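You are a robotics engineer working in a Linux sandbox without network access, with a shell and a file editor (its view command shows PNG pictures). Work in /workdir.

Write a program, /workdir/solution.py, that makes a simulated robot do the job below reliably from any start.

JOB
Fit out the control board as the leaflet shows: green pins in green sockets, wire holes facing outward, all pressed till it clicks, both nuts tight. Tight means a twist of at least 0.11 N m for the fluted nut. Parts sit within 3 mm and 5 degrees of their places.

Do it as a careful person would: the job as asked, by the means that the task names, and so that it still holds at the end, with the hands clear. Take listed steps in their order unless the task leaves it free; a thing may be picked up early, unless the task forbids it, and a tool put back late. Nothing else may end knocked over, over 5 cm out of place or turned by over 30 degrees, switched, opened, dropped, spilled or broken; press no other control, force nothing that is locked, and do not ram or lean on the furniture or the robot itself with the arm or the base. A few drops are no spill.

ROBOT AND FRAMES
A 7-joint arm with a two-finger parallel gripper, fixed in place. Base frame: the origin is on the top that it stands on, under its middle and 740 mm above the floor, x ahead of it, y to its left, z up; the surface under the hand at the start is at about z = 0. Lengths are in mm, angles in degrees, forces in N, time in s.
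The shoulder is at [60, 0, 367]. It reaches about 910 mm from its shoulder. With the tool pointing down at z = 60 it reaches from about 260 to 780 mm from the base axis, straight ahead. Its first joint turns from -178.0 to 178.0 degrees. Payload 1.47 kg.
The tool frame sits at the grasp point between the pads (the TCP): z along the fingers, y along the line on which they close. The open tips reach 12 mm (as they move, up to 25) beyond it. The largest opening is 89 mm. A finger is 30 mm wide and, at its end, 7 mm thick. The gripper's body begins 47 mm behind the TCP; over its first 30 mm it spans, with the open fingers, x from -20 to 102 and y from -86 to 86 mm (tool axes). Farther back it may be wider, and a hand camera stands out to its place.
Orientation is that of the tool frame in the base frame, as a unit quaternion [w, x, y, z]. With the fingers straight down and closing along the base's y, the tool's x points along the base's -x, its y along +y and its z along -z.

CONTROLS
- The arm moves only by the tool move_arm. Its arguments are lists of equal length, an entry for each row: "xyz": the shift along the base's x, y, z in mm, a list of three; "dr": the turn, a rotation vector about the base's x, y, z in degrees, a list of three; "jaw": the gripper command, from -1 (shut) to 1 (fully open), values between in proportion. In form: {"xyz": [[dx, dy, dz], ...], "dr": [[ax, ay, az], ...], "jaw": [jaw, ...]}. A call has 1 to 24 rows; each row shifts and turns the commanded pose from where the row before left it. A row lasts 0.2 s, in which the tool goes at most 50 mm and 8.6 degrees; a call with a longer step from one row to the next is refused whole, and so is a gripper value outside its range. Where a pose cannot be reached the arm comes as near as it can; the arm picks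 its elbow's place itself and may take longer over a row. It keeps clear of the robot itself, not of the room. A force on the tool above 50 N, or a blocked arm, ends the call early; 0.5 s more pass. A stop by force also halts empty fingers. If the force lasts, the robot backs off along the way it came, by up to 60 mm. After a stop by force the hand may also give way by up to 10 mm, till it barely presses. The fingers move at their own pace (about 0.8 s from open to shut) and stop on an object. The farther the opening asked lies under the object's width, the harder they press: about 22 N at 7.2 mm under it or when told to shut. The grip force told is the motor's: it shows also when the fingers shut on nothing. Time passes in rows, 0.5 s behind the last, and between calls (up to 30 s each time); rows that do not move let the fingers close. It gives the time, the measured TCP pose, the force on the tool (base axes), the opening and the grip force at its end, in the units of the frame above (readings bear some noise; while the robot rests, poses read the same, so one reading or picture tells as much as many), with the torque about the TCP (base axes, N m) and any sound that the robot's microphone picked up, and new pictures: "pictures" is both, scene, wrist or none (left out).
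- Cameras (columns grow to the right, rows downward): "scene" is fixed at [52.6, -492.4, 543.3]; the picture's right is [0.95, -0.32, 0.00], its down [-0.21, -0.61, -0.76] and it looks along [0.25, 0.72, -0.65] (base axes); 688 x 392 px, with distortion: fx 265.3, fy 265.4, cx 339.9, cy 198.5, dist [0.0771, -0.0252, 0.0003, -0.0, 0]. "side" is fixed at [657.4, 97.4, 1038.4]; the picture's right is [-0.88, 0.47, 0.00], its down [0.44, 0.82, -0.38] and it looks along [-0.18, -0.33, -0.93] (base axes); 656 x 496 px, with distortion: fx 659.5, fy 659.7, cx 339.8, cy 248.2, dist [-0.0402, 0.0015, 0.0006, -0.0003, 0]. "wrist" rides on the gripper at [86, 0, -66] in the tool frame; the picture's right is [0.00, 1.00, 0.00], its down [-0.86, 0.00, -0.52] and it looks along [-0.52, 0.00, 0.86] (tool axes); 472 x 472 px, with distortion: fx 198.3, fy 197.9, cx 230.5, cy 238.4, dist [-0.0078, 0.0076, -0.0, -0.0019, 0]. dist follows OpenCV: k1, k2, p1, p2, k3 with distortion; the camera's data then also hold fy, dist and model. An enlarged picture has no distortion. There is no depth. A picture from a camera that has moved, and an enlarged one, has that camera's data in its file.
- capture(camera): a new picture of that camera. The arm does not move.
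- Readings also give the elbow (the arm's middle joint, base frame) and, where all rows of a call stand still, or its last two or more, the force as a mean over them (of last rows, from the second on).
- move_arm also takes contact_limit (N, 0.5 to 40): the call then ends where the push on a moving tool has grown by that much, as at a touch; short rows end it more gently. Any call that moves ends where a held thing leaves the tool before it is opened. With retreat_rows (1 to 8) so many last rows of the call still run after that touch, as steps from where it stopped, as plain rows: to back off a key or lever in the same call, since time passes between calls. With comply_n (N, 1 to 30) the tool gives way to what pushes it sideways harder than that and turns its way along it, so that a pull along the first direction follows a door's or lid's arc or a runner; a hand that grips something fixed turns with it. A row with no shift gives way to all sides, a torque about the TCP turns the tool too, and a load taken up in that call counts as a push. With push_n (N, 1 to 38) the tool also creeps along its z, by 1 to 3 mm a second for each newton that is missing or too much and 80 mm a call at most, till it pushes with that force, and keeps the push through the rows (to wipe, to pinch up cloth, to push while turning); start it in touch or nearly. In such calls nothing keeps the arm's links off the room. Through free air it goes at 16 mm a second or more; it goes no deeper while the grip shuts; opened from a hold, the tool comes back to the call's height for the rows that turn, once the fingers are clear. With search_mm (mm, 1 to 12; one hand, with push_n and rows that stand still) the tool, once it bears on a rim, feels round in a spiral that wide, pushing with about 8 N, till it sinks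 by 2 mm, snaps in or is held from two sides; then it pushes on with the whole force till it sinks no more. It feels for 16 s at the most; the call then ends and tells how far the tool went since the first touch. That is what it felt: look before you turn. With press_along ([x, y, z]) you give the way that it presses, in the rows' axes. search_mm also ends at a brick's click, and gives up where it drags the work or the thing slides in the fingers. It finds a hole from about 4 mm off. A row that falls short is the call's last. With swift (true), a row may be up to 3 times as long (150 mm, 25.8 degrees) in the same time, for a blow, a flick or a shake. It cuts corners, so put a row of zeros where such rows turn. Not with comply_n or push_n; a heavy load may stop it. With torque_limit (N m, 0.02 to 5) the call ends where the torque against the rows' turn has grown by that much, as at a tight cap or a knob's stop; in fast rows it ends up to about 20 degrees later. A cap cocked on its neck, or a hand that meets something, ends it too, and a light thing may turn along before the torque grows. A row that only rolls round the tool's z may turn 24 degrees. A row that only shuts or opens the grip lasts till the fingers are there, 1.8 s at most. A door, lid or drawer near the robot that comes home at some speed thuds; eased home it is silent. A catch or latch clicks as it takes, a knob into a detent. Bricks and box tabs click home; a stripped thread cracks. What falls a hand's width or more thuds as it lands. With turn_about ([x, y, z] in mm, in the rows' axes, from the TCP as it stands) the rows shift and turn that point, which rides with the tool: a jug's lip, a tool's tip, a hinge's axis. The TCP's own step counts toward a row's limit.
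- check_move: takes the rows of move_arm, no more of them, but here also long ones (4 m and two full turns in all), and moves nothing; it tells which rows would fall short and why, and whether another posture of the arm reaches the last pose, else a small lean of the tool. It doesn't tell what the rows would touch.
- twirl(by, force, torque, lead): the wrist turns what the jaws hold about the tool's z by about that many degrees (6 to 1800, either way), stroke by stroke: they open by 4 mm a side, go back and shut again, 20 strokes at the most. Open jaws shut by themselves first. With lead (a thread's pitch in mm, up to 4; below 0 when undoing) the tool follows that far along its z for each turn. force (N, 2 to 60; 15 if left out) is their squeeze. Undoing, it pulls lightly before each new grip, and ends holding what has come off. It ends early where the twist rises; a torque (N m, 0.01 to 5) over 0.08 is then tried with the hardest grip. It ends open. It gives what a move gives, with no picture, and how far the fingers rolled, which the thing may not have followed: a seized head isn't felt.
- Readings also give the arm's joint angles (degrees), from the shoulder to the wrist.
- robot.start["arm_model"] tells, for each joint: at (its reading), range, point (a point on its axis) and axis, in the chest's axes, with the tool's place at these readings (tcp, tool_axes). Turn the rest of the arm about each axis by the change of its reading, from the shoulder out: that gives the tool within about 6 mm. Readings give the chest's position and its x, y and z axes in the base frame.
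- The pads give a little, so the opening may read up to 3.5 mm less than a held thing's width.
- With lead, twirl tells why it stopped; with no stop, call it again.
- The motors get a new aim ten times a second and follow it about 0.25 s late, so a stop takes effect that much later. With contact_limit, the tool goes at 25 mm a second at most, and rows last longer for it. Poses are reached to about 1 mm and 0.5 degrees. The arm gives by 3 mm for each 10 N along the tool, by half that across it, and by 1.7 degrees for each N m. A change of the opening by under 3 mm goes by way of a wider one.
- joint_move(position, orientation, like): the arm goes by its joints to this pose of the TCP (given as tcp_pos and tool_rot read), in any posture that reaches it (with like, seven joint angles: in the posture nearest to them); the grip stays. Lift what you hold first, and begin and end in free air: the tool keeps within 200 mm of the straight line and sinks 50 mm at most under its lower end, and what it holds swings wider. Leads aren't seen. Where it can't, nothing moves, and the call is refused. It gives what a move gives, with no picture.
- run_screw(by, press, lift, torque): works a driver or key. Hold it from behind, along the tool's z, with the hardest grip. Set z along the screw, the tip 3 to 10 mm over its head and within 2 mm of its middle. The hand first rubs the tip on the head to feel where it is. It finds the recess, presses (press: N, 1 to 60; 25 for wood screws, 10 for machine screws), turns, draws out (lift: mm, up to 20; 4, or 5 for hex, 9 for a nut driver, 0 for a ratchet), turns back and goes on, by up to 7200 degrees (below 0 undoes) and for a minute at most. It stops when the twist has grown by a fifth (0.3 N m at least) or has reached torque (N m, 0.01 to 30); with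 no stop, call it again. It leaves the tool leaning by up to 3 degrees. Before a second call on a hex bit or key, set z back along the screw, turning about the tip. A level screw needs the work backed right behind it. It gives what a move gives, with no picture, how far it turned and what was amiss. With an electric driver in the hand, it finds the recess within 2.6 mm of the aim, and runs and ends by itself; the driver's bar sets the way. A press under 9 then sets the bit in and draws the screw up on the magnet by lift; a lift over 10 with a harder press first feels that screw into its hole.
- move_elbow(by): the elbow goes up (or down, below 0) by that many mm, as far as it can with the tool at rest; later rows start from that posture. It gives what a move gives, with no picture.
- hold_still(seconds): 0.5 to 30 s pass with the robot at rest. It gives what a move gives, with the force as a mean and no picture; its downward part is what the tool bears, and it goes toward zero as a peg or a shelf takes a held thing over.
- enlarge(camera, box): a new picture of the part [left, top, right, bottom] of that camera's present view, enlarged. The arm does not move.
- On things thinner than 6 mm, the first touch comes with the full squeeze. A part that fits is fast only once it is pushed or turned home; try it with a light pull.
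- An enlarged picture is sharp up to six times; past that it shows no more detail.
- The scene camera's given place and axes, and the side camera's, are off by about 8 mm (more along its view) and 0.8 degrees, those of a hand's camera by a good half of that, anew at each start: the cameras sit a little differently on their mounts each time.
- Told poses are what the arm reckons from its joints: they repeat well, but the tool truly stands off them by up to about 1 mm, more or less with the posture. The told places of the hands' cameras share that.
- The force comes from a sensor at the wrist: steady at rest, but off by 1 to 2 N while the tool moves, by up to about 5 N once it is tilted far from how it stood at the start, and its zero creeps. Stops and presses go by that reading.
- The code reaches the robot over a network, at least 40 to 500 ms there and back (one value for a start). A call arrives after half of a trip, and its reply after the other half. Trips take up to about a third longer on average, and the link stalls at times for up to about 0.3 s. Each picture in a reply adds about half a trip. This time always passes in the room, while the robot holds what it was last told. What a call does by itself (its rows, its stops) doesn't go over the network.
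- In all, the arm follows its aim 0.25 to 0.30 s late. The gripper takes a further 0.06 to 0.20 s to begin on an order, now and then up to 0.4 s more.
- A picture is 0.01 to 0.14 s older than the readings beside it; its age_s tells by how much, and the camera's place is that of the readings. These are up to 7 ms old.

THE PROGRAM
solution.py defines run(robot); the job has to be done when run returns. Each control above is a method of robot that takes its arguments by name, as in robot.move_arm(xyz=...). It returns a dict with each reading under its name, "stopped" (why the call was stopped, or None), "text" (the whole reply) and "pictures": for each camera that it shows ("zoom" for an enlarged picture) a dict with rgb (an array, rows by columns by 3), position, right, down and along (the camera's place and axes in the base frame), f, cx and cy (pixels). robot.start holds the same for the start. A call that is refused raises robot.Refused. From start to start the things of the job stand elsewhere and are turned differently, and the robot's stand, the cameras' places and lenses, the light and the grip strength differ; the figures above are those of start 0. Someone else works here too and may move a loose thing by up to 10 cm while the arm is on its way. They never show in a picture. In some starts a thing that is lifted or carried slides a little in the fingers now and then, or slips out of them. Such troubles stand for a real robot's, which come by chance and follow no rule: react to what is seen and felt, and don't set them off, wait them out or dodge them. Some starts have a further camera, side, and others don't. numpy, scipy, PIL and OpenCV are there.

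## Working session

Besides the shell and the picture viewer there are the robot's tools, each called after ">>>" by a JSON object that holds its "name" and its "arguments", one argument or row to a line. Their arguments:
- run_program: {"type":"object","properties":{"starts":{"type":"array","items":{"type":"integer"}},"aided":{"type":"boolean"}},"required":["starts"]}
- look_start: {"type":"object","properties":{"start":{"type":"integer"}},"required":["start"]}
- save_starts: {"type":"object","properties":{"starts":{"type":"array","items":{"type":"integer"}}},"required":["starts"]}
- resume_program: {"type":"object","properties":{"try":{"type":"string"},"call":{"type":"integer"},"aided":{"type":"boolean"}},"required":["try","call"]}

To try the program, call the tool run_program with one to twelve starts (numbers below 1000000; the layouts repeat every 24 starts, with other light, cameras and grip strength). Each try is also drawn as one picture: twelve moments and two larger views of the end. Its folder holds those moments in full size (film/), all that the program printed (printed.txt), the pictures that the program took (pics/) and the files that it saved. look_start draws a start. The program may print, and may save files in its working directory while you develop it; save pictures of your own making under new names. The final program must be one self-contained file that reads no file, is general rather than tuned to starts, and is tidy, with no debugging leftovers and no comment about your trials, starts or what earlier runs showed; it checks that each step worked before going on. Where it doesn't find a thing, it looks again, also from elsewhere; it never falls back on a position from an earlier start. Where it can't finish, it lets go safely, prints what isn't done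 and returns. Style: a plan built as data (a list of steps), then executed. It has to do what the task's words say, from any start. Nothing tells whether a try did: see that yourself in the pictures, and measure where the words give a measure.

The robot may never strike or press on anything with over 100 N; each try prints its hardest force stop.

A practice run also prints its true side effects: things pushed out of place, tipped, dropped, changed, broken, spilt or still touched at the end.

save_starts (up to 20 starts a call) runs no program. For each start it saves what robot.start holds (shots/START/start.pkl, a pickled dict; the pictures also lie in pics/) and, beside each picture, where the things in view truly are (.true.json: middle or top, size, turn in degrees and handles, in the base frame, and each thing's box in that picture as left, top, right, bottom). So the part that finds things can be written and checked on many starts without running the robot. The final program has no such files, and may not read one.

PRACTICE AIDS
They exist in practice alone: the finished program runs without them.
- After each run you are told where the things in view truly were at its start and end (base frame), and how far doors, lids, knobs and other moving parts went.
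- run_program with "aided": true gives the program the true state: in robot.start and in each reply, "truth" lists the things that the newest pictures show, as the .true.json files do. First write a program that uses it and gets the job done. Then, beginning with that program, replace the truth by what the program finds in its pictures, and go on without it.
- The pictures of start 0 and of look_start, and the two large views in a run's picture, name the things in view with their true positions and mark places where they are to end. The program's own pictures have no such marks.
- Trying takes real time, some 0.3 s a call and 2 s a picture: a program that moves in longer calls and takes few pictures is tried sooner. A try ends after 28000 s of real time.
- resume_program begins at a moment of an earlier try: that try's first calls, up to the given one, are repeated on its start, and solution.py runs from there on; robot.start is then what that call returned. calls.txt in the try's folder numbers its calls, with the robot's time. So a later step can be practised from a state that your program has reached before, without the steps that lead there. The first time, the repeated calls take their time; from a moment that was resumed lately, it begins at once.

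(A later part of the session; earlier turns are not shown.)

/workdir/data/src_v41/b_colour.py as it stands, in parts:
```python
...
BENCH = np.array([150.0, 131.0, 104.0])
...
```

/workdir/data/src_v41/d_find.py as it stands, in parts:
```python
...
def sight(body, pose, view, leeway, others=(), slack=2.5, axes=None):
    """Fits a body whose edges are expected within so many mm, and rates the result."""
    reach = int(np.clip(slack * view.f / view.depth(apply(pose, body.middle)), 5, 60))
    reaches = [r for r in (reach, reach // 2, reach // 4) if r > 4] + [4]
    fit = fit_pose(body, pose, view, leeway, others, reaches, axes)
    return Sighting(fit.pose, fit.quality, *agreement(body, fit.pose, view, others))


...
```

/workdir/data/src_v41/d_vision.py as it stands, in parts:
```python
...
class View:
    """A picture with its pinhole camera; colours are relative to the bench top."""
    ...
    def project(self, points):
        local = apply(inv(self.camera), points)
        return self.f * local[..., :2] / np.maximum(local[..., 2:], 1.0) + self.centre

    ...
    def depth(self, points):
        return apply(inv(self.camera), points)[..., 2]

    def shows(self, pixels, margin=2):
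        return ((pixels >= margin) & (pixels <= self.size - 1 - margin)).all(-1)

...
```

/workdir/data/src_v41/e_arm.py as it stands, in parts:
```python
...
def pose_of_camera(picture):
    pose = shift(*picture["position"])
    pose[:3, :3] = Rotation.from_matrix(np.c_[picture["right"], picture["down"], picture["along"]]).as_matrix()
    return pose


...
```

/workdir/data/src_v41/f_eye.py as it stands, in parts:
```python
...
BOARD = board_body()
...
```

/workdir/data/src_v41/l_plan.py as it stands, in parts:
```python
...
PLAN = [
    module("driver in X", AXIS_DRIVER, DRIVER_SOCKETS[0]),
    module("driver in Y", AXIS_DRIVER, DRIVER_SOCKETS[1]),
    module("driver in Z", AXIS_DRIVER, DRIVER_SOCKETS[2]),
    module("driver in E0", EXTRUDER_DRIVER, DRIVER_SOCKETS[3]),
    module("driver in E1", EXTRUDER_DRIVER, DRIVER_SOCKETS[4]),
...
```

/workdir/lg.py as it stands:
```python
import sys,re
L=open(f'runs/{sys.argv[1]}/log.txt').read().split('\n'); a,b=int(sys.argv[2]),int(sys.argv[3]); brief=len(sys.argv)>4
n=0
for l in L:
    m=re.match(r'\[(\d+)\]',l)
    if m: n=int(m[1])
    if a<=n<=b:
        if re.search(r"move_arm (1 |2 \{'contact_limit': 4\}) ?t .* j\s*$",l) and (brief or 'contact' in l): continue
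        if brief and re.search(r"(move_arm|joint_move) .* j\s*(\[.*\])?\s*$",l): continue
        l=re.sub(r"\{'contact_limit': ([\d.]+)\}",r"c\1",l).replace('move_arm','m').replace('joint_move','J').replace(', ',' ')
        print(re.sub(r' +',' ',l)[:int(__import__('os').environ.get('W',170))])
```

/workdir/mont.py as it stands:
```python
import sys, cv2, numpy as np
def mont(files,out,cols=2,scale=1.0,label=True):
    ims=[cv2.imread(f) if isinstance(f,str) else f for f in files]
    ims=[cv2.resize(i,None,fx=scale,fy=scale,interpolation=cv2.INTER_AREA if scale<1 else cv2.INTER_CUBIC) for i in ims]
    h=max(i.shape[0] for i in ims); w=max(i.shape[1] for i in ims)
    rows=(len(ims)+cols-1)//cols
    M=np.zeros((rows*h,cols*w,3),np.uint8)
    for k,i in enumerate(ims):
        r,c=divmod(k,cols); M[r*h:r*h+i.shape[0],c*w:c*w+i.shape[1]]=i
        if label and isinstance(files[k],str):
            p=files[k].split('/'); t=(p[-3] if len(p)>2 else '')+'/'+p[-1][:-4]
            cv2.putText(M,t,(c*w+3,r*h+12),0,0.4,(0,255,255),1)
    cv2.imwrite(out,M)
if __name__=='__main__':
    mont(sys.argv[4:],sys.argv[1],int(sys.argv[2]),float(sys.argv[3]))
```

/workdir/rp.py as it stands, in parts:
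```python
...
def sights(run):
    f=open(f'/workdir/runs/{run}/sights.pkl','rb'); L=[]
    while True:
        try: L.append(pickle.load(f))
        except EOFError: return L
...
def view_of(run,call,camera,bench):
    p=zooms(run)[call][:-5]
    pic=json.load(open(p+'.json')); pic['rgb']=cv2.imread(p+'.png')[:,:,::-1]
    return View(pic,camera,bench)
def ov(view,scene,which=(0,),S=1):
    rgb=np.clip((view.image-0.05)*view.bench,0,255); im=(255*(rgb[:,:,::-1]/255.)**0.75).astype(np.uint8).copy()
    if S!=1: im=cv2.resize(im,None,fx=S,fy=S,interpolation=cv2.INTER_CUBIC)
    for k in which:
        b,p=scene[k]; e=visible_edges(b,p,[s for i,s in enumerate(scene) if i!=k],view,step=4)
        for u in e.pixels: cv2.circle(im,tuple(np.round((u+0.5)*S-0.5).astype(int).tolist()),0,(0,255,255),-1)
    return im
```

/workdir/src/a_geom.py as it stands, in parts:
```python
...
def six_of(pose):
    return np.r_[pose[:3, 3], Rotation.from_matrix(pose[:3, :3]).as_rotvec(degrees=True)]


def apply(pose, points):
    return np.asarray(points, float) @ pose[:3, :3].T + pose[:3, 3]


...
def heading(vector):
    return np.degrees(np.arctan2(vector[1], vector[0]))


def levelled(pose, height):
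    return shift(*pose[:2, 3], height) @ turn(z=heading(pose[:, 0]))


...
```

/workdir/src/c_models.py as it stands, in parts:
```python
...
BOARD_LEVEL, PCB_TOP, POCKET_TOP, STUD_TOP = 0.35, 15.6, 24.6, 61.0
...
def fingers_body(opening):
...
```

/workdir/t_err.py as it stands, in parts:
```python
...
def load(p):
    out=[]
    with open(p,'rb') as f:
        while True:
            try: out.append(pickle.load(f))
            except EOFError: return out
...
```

```bash
cd /workdir; for r in runs/02[012]*; do echo -n "$r "; grep -h "close_on vs plan" $r/log.txt | sed 's/.*vs plan \[\(.*\)\] marks.*/\1/' | python3 -c "
import sys,numpy as np
np.set_printoptions(precision=2,suppress=True)
a=np.array([[float(x) for x in l.split()] for l in sys.stdin]); print(len(a),np.median(a,0),'sd',a.std(0))"; done; W=200 python3 lg.py 022_start11 30 100 b | grep -i "sight"; W=200 python3 lg.py 022_start8 30 100 b | grep -i "sight"
```

```text
runs/020_start0 25 [ 0.37 -0.06 -0.33  0.   -0.01  0.02] sd [0.72 0.17 0.47 0.02 0.19 0.31]
runs/020_start1 22 [ 0.38  0.03 -0.73  0.   -0.02  0.04] sd [0.7  0.17 0.62 0.16 0.22 0.36]
runs/020_start2 7 [ 0.05  0.03  0.11  0.    0.05 -0.46] sd [0.96 0.23 0.47 0.52 0.17 0.83]
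runs/020_start4 20 [ 0.14  0.04 -0.06  0.    0.    0.01] sd [0.7  0.09 0.44 0.06 0.14 0.34]
runs/021_start5 19 [-0.6  -0.02  0.05  0.    0.04 -0.01] sd [0.59 0.17 0.58 0.02 0.2  0.06]
runs/021_start6 15 [-0.04 -0.01  0.13  0.   -0.02 -0.03] sd [0.39 0.1  0.44 0.02 0.16 0.06]
runs/021_start7 21 [ 0.28 -0.06  0.39  0.    0.07  0.  ] sd [0.63 0.14 0.55 0.01 0.19 0.04]
runs/021_start8 10 [ 0.2   0.01 -0.14  0.    0.05  0.03] sd [0.69 0.12 0.46 0.01 0.18 0.06]
runs/022_start10 20 [ 0.9  -0.05 -0.36  0.   -0.04  0.02] sd [0.67 0.11 0.45 0.01 0.16 0.06]
runs/022_start11 19 [ 0.07  0.14 -0.01  0.    0.04  0.  ] sd [0.63 0.12 0.54 0.02 0.21 0.05]
runs/022_start8 30 [ 0.72 -0.04 -0.54  0.   -0.07  0.  ] sd [0.78 0.16 0.56 0.02 0.2  0.06]
runs/022_start9 20 [-0.36  0.07 -0.27  0.   -0.04 -0.01] sd [0.84 0.09 0.45 0.02 0.18 0.07]
[66] sight BOARD d [ 0.32 8.29 -1.32] [-0.54 -0.25 -0.12] q 0.74 a 0.65
[69] sight BOARD d [ 1.99 4.81 -3.24] [-0.06 -0.15 -0.01] q 0.77 a 0.67
[72] sight BOARD d [ 0.61 -0.13 0.16] [-0.07 0.03 -0.04] q 0.78 a 0.73
[75] sight BOARD d [ 0.45 -0.07 0.27] [-0.11 -0.19 0.02] q 0.81 a 0.81
[78] sight BOARD d [0.17 0.06 0.07] [-0.04 -0.1 0.01] q 0.70 a 0.59
[81] sight BOARD d [-0.25 0.01 0.22] [-0.03 -0.21 0.02] q 0.72 a 0.60
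[84] sight BOARD d [ 0. 0.26 -0.03] [-0.05 -0.16 -0.01] q 0.79 a 0.73
[87] sight BOARD d [ 0.06 0.02 -0.14] [ 0.1 -0.07 0.03] q 0.82 a 0.82
[91] sight FINGERS d [ 0.73 0.4 -0.64] [-0. 0.06 -0.23] q 0.54 a 0.60
[93] sight FINGERS d [0.85 1.04 0.43] [-0.02 0.09 -0.1 ] q 0.63 a 0.61
[95] sight FINGERS d [0.9 1.04 0.94] [-0.07 0.14 0.07] q 0.71 a 0.52
[66] sight BOARD d [ 0.48 0.83 -1. ] [ 0.18 -0.06 -0.01] q 0.79 a 0.79
[69] sight BOARD d [ 1.27 2.8 -1.97] [-0.17 -0.17 0.03] q 0.81 a 0.76
[72] sight BOARD d [ 0.04 -0.22 -0.26] [0.02 0.07 0. ] q 0.80 a 0.78
[75] sight BOARD d [ 0.26 -0.11 -0.41] [ 0. 0.05 -0.04] q 0.80 a 0.81
[78] sight BOARD d [-0.23 -0.02 0.19] [ 0.05 -0.06 -0.02] q 0.73 a 0.69
[81] sight BOARD d [ 0.21 -0.06 0.5 ] [0.14 0.01 0.01] q 0.71 a 0.64
[84] sight BOARD d [-0.2 0.02 0.26] [0.1 0.13 0.06] q 0.75 a 0.77
[87] sight BOARD d [-0.27 0.16 0.31] [-0.02 0.09 0.03] q 0.79 a 0.84
[91] sight FINGERS d [ 0.53 -1.04 -0.14] [ 0.07 -0.04 0.01] q 0.56 a 0.60
[93] sight FINGERS d [ 0.55 -1.53 0.14] [ 0.19 -0.02 -0.04] q 0.65 a 0.63
[95] sight FINGERS d [ 0.62 -1.62 0.57] [ 0.25 -0.03 -0.1 ] q 0.77 a 0.64
```

```bash
cd /workdir
for n in 0 1 2 4; do cp runs/020_start$n/world.pkl data/world$n.pkl; done; for n in 5 6 7; do cp runs/021_start$n/world.pkl data/world$n.pkl; done; for n in 8 9 10 11; do cp runs/022_start$n/world.pkl data/world$n.pkl; done
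ls runs/014_start3 | grep -i fuse; grep -i fuse runs/014_start3/log.txt | head; python3 - <<'E'
import json,glob
t=json.load(open(glob.glob('shots/3/pics/*wrist.true.json')[0])) 
import pickle
d=pickle.load(open('data/3.pkl','rb'))
for x in (d[1] if isinstance(d[1],list) else d[1].get('things')): print({k:x[k] for k in ('name','centre','yaw','tilt')})
E
```

```text
v0156_s_BLUE_FUSE.jpg
v0169_s_RED_FUSE.jpg
[156]   search BLUE_FUSE 1 at [ 286.18 -141.83    3.  ] yaw -165 tilt 90 q 0.48 a 0.83 0.3s
[169]   search RED_FUSE 1 at [ 138.6  -332.43    2.98] yaw -160 tilt 90 q 0.88 a 0.88 0.3s
{'name': 'control board', 'centre': [450.0, -263.0, 31.0], 'yaw': 180.0, 'tilt': 0}
{'name': 'tall spacer', 'centre': [745.0, -56.0, 16.0], 'yaw': -43.0, 'tilt': 0}
{'name': 'tall spacer', 'centre': [662.0, -25.0, 16.0], 'yaw': 107.0, 'tilt': 0}
{'name': 'fan bracket', 'centre': [285.0, -295.0, 7.0], 'yaw': -92.0, 'tilt': 0}
{'name': 'axis driver', 'centre': [389.0, -68.0, 11.0], 'yaw': -94.0, 'tilt': 0}
{'name': 'axis driver', 'centre': [577.0, -180.0, 11.0], 'yaw': -178.0, 'tilt': 0}
{'name': 'axis driver', 'centre': [577.0, -63.0, 11.0], 'yaw': 75.0, 'tilt': 0}
{'name': 'extruder driver', 'centre': [651.0, -303.0, 11.0], 'yaw': 71.0, 'tilt': 0}
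{'name': 'extruder driver', 'centre': [496.0, -76.0, 11.0], 'yaw': 54.0, 'tilt': 0}
{'name': 'radio module', 'centre': [547.0, 41.0, 7.0], 'yaw': 166.0, 'tilt': 0}
{'name': 'terminal block', 'centre': [330.0, -310.0, 12.0], 'yaw': -88.0, 'tilt': 0}
{'name': 'terminal block', 'centre': [216.0, -327.0, 12.0], 'yaw': -118.0, 'tilt': 0}
{'name': 'terminal block', 'centre': [334.0, -49.0, 12.0], 'yaw': -90.0, 'tilt': 0}
{'name': 'flat fuse', 'centre': [289.0, -141.0, 5.0], 'yaw': -88.0, 'tilt': 91}
{'name': 'flat fuse', 'centre': [138.0, -333.0, 3.0], 'yaw': 139.0, 'tilt': 90}
{'name': 'fluted nut', 'centre': [266.0, -104.0, 6.0], 'yaw': 131.0, 'tilt': 0}
```

```bash
cd /workdir; python3 - <<'E'
from rp import *
import pickle
pics=pickle.load(open('data/3.pkl','rb'))[0]
ims=[cv2.imread('runs/014_start3/v0156_s_BLUE_FUSE.jpg')]
P=np.array([289,-141,5.])
best=[]
for p in pics:
    if 'rgb' not in p: continue
    v=View(p,pose_of_camera(p),BENCH); u=v.project(P)
    if v.shows(u,40) and v.depth(P)>50: best.append((v.f/v.depth(P),p,u))
best.sort(key=lambda b:-b[0])
for s,p,u in best[:3]:
    h=min(45*s,230); im=cv2.warpAffine(p['rgb'][:,:,::-1].copy(),np.array([[2*h/472,0,u[0]-h],[0,2*h/472,u[1]-h]]),(472,472),flags=cv2.INTER_CUBIC|cv2.WARP_INVERSE_MAP); ims.append(im)
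mont(ims,'tmp/a.jpg',4)
E
```

```text
(no output)
```

View /workdir/tmp/a.jpg

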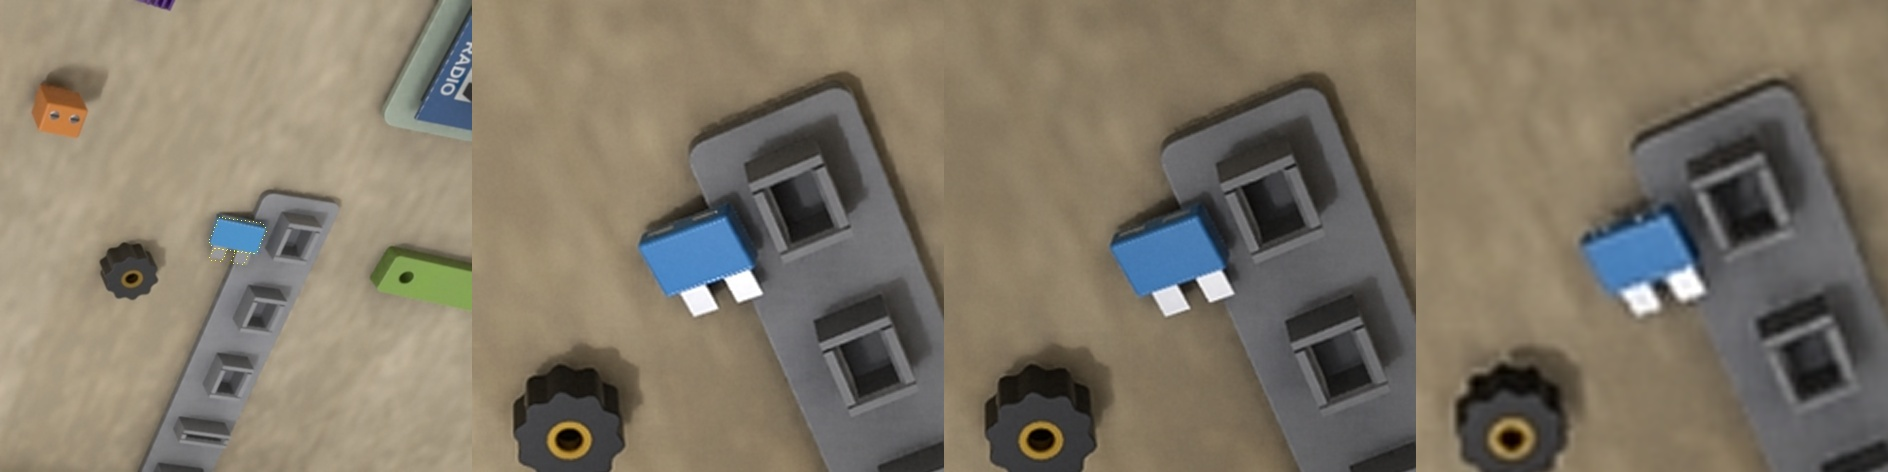

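```bash
cd /workdir; cat > t_br.py <<'E'
from rp import *
import sys
ims=[]
step=PLAN[13]
for run in sys.argv[1:]:
    S=sights(run); held=None
    for s in S:
        if s['who']=='close_on': held=s if s['name']=='BRACKET' else None
        if held and s['who']=='check_board' and s['opening']<48:
            v=view_of(run,s['call'],s['camera'],s['bench']); tool=s['tool']; fing=(fingers_body(s['opening']),tool)
            P=tool@inv(held['tool'])@held['pose']
            if P[2,3]>75: continue
            fit=[(st.kind.body,s['pose']@st.seat) for st in PLAN[:13]]
            b=sight(BOARD,levelled(s['pose'],BOARD_LEVEL),v,[2,2,0.04,0.1,0.1,0.7],[fing,(step.kind.body,P)]+fit,2)
            r=sight(step.kind.body,P,v,[1.5,1.5,2,1,1,0.7],[fing,(BOARD,b.pose)]+fit,3)
            R=tool[:3,:3].T; body=step.kind.body
            e=lambda Q,B:np.r_[(R@(apply(Q,body.middle)-apply(B@step.seat,body.middle)))[:2],(heading(Q[:,0])-heading(B[:,0])+90)%180-90]
            print(run,s['call'],'old',e(P,s['pose']),'newboard',e(P,b.pose),'refit',e(r.pose,b.pose),'dz %.1f'%(r.pose[2,3]-P[2,3]),six_of(inv(P)@r.pose)[3:5],'q %.2f %.2f'%(b.quality,r.quality))
            if run=='022_start8': ims.append(ov(v,[(body,r.pose),fing,(BOARD,b.pose)]+fit,(0,2)))
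mont([ims[0],ims[-1]],'tmp/a.jpg',2,2)
E
python3 t_br.py 020_start0 020_start4 021_start5 021_start7 022_start8 022_start9 022_start10 022_start11
```

```text
020_start0 754 old [ 0.23  0.39 -0.29] newboard [ 0.21  0.4  -0.29] refit [ 0.42  0.3  -0.23] dz 0.4 [-0.01  0.34] q 0.85 0.70
020_start4 747 old [0.4  0.54 0.18] newboard [0.7  1.   0.15] refit [1.18 1.06 0.14] dz 0.3 [-0.15  0.09] q 0.74 0.57
021_start5 740 old [-0.17  0.45 -0.29] newboard [ 0.04  0.72 -0.36] refit [ 0.47  0.6  -0.22] dz 0.6 [-0.    0.32] q 0.77 0.70
021_start7 761 old [ 0.   -0.23 -0.26] newboard [-0.1  -0.26 -0.27] refit [ 0.07 -0.37 -0.2 ] dz 0.1 [-0.05 -0.5 ] q 0.82 0.71
022_start8 909 old [ 0.46 -0.47 -0.33] newboard [ 0.27 -0.67 -0.28] refit [ 0.02 -1.1  -0.52] dz -0.5 [0.32 0.5 ] q 0.76 0.73
022_start8 920 old [ 6.7   0.39 -1.54] newboard [ 6.18  0.01 -1.63] refit [ 6.19 -0.42 -1.12] dz 0.1 [0.25 0.51] q 0.61 0.71
022_start8 923 old [-0.15 -0.45  0.3 ] newboard [-0.39 -0.69  0.31] refit [-0.7  -1.15  0.77] dz -0.1 [0.17 0.49] q 0.64 0.72
022_start8 935 old [-5.97  3.39  1.76] newboard [-6.24  3.11  1.74] refit [-6.09  2.63  1.72] dz 0.3 [-0.17 -0.73] q 0.63 0.71
022_start8 938 old [-0.18 -0.03  0.13] newboard [-0.44 -0.27  0.13] refit [-0.48 -0.71  0.1 ] dz 0.2 [-0.16 -0.66] q 0.65 0.71
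022_start8 983 old [ 0.43 -0.22 -0.3 ] newboard [-0.36  0.16 -0.19] refit [ 0.13  0.07 -0.29] dz -3.9 [0.04 0.08] q 0.63 0.58
022_start8 1000 old [-1.27 -0.07  0.24] newboard [-2.14  0.36  0.36] refit [-1.99  0.32  0.31] dz -2.9 [-0.   -0.18] q 0.61 0.48
022_start9 748 old [ 0.02 -0.4   0.1 ] newboard [ 0.02 -0.37  0.1 ] refit [-0.04 -0.57  0.27] dz 0.1 [-0.09  0.26] q 0.86 0.71
022_start10 774 old [ 0.72 -0.19 -0.16] newboard [ 0.92  0.03 -0.16] refit [ 1.15 -0.08 -0.24] dz 0.4 [-0.06 -0.38] q 0.82 0.68
022_start11 834 old [-0.67 -0.68  0.12] newboard [-0.64 -0.71  0.13] refit [-0.82 -0.62  0.22] dz -0.5 [-0.02 -0.39] q 0.84 0.69
```

View /workdir/tmp/a.jpg

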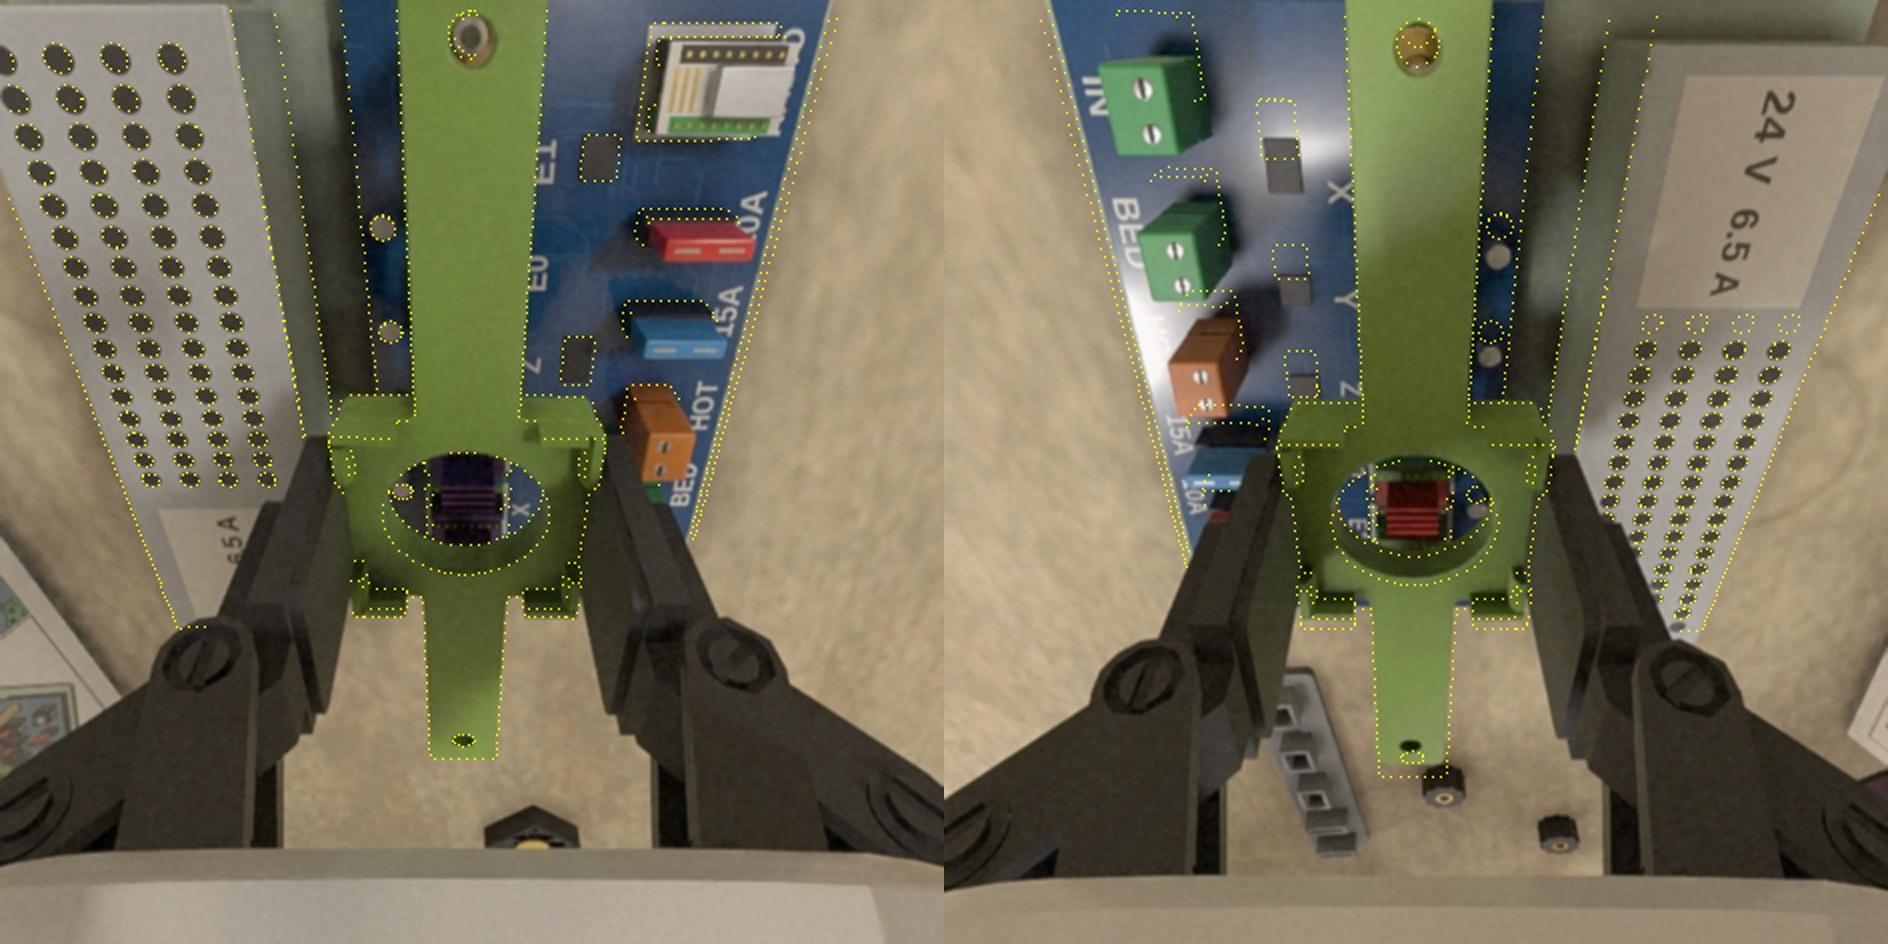

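```bash
cd /workdir
python3 - <<'E'
from rp import *
import collections
D=collections.defaultdict(list)
for run in '020_start0 020_start1 020_start2 020_start4 021_start5 021_start6 021_start7 022_start8 022_start9 022_start10 022_start11'.split():
    S=sights(run); by=collections.defaultdict(list)
    for s in S:
        if s['who']=='<genexpr>': by[s['call']].append(s)
        if s['who']=='check_board' and not(run=='022_start8' and s['call']>914): D['BOARD'].append((s['q'],s['a']))
    for c,L in by.items():
        s=max(L,key=lambda s:s['q']+.3*s['a']); D[s['name']].append((s['q'],s['a']))
for k,v in D.items():
    v=np.array(v); print(k,len(v),'q',np.sort(v[:,0])[:5],np.median(v[:,0]).round(2),'a',np.sort(v[:,1])[:5],np.median(v[:,1]).round(2))
E
```

```text
BOARD 676 q [0.53 0.54 0.55 0.55 0.56] 0.73 a [0.25 0.43 0.44 0.45 0.46] 0.72
AXIS_DRIVER 40 q [0.7  0.72 0.73 0.74 0.74] 0.8 a [0.65 0.66 0.68 0.69 0.7 ] 0.78
EXTRUDER_DRIVER 23 q [0.76 0.77 0.79 0.79 0.8 ] 0.82 a [0.47 0.5  0.51 0.52 0.55] 0.65
GREEN_TERMINAL 21 q [0.68 0.7  0.71 0.72 0.74] 0.78 a [0.89 0.89 0.93 0.93 0.94] 0.94
ORANGE_TERMINAL 10 q [0.77 0.78 0.82 0.83 0.84] 0.85 a [0.85 0.87 0.9  0.9  0.91] 0.91
BLUE_FUSE 10 q [0.57 0.77 0.77 0.79 0.79] 0.8 a [0.8  0.83 0.84 0.84 0.84] 0.84
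RED_FUSE 10 q [0.57 0.63 0.65 0.68 0.7 ] 0.72 a [0.74 0.78 0.8  0.81 0.82] 0.82
RADIO 9 q [0.79 0.82 0.84 0.88 0.88] 0.88 a [0.3  0.37 0.38 0.39 0.46] 0.46
SPACER 17 q [0.61 0.63 0.66 0.66 0.68] 0.71 a [0.46 0.56 0.69 0.71 0.72] 0.79
BRACKET 8 q [0.32 0.59 0.62 0.63 0.67] 0.65 a [0.86 0.95 0.97 0.97 0.97] 0.97
NUT 32 q [0.72 0.73 0.73 0.74 0.74] 0.78 a [0.38 0.42 0.47 0.47 0.49] 0.65
FAN 6 q [0.73 0.75 0.77 0.78 0.79] 0.77 a [0.7  0.76 0.76 0.82 0.86] 0.79
```

```bash
cd /workdir; grep -h "height_seen" runs/022_start9/log.txt | grep -i fuse; grep -h "height_seen" runs/02[012]*/log.txt | grep -i fuse | sed 's/.*height_seen//' | tr '\n' ';' | sed 's/TRUE flat fuse d//g; s/  */ /g'; echo; n=$(grep -n "DONE fuse in 15A" runs/022_start9/log.txt | sed 's/.*:\[\([0-9]*\)\].*/\1/'); W=220 python3 lg.py 022_start9 $((n-12)) $n | grep -v "slide "; grep -c "NO WAY" runs/022*/log.txt; grep -h "REFUSED\|HEARD" runs/022*/log.txt | cut -c1-200 | head
```

```text
[546] -- height_seen 0.2 TRUE flat fuse d [-1.45 -0.1   0.46] yaw 6.0 tilt 1 2s
[612] -- height_seen 1.3 TRUE flat fuse d [-1.52 -0.82  1.47] yaw 5.0 tilt 1 1s
 -0.4 [-0.16 0.73 -0.53] yaw -1.0 tilt 1 1s; 1.0 [-0.85 1.89 0.11] yaw 0.0 tilt 1 1s; -1.3 [ 1.05 -1.69 0.72] yaw -2.0 tilt 3 2s; -0.8 [ 1.24 -1.79 0.74] yaw -2.0 tilt 2 1s; -0.9 [ 1.9 -0.58 -0.44] yaw 0.0 tilt 1 1s; -0.4 [ 2.18 0.52 -0.42] yaw 0.0 tilt 1 1s; 0.8 [0.11 1.07 0.28] yaw -8.0 tilt 1 2s; 0.7 [0. 2. 0.48] yaw -8.0 tilt 0 1s; 0.2 [-0.06 -0.76 0.11] yaw -96.0 tilt 1 1s; 0.3 [0.22 0.05 0.27] yaw -96.0 tilt 1 1s; -1.0 [0.46 0.67 0.19] yaw -7.0 tilt 2 1s; -0.3 [0.24 1.02 1.32] yaw -6.0 tilt 1 1s; 0.2 [-1.45 -0.1 0.46] yaw 6.0 tilt 1 2s; 1.3 [-1.52 -0.82 1.47] yaw 5.0 tilt 1 1s;
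[534] m 17 c4 t 832.7 [505.1 -235.4 67.1] F [0.1 -0.5 -0.3] w 18.7 27.7 j 
[535] -- check_hold TRUE flat fuse d [-1.63 0.15 0.28] yaw 6.0 tilt 0 1s
[536] sight BOARD d [ 0.18 -0.13 0.09] [-0.09 -0.04 -0.04] q 0.70 a 0.73
[537] -- line_up home 53.5 8s
[538] m 21 c9 t 838.5 [506.1 -234.7 58.7] F [-0.3 -0.5 -0.1] w 18.7 28.0 j stopped in row 12: TOUCH 
[539] m 1 t 839.5 [506.1 -234.8 58.7] F [-0.4 -0.2 -0.6] w 18.7 27.5 j 
[540] -- check_hold TRUE flat fuse d [-0.99 -0.43 -0.28] yaw 6.0 tilt 1 1s
[541] m 4 {'push_n': 9 'search_mm': 3 'press_along': [0 0 -1]} t 846.7 [505.6 -234.2 54.6] F [0.4 0.1 -0.3] w 18.7 27.1 j stopped in row 4: it sank and bears again or is held from two sides {'the tool went since the firs
[542] m 1 t 848.5 [505.6 -234.2 54.5] F [0.5 0.0 -0.4] w 25.9 0.2 j 
[543] m 6 c8 t 850.5 [493.4 -235.3 75.5] F [0.6 -0.6 -0.8] w 25.9 0.1 j 
[544] m 4 t 852.2 [470.5 -236.9 134.9] F [0.4 0.0 -1.0] w 25.9 0.1 j 
[545] sight BOARD d [-0.13 0.37 0.25] [-0.08 -0.06 0.05] q 0.73 a 0.80
[546] sight BLUE_FUSE d [-0.01 -0.06 0.2 ] [-0.14 -0.01 0.85] q 0.77 a 0.94
[546] -- height_seen 0.2 TRUE flat fuse d [-1.45 -0.1 0.46] yaw 6.0 tilt 1 2s
[546] -- attempt DONE fuse in 15A 71s
[546] -- standing_in False 0s
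[546] -- choose fuse in 10A: at [511.87 -76.61 2.99] lean 0/0 w 18.8 area 36 STAGE 0s
runs/022_start10/log.txt:0
runs/022_start11/log.txt:0
runs/022_start8/log.txt:0
runs/022_start9/log.txt:0
[527] joint_move REFUSED it found no way there; nothing moved
[573] joint_move REFUSED it found no way there; nothing moved
[576] joint_move REFUSED it found no way there; nothing moved
[608] joint_move REFUSED it found no way there; nothing moved
[855] joint_move REFUSED it found no way there; nothing moved
[460] joint_move REFUSED it found no way there; nothing moved
[461] joint_move REFUSED it found no way there; nothing moved
[462] joint_move REFUSED it found no way there; nothing moved
[581] joint_move REFUSED it found no way there; nothing moved
[650] joint_move REFUSED it found no way there; nothing moved
```

```bash
cd /workdir && wc -l src/*.py && cat ed.py build.py
```

```text
   62 src/a_geom.py
   29 src/b_colour.py
   68 src/b_shape.py
  120 src/c_models.py
  110 src/d_find.py
  159 src/d_vision.py
  150 src/e_arm.py
   60 src/f_eye.py
  102 src/g_kinds.py
  209 src/h_room.py
  275 src/i_scout.py
  236 src/j_hand.py
  255 src/k_fit.py
   47 src/l_plan.py
 1882 total
def sub(f,a,b,n=1):
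    f=f if '/' in f or f.endswith('.py') else __import__('glob').glob(f'/workdir/src/{f}*.py')[0]
    s=open(f).read(); assert s.count(a)>=1,(f,a); open(f,'w').write(s.replace(a,b) if n==0 else s.replace(a,b,n))
def cut(f,a,b,new):
    f=f if '/' in f or f.endswith('.py') else __import__('glob').glob(f'/workdir/src/{f}*.py')[0]
    s=open(f).read(); i=s.index(a); j=s.index(b,i+1) if b else len(s); open(f,'w').write(s[:i]+new+s[j:])
import glob,sys
code=''.join(open(f).read() for f in sorted(glob.glob('/workdir/src/*.py'))).rstrip()+'\n'
for extra in sys.argv[1:]: code+='\n\n'+open(f'/workdir/{extra}').read()
open('/workdir/solution.py','w').write(code)
```

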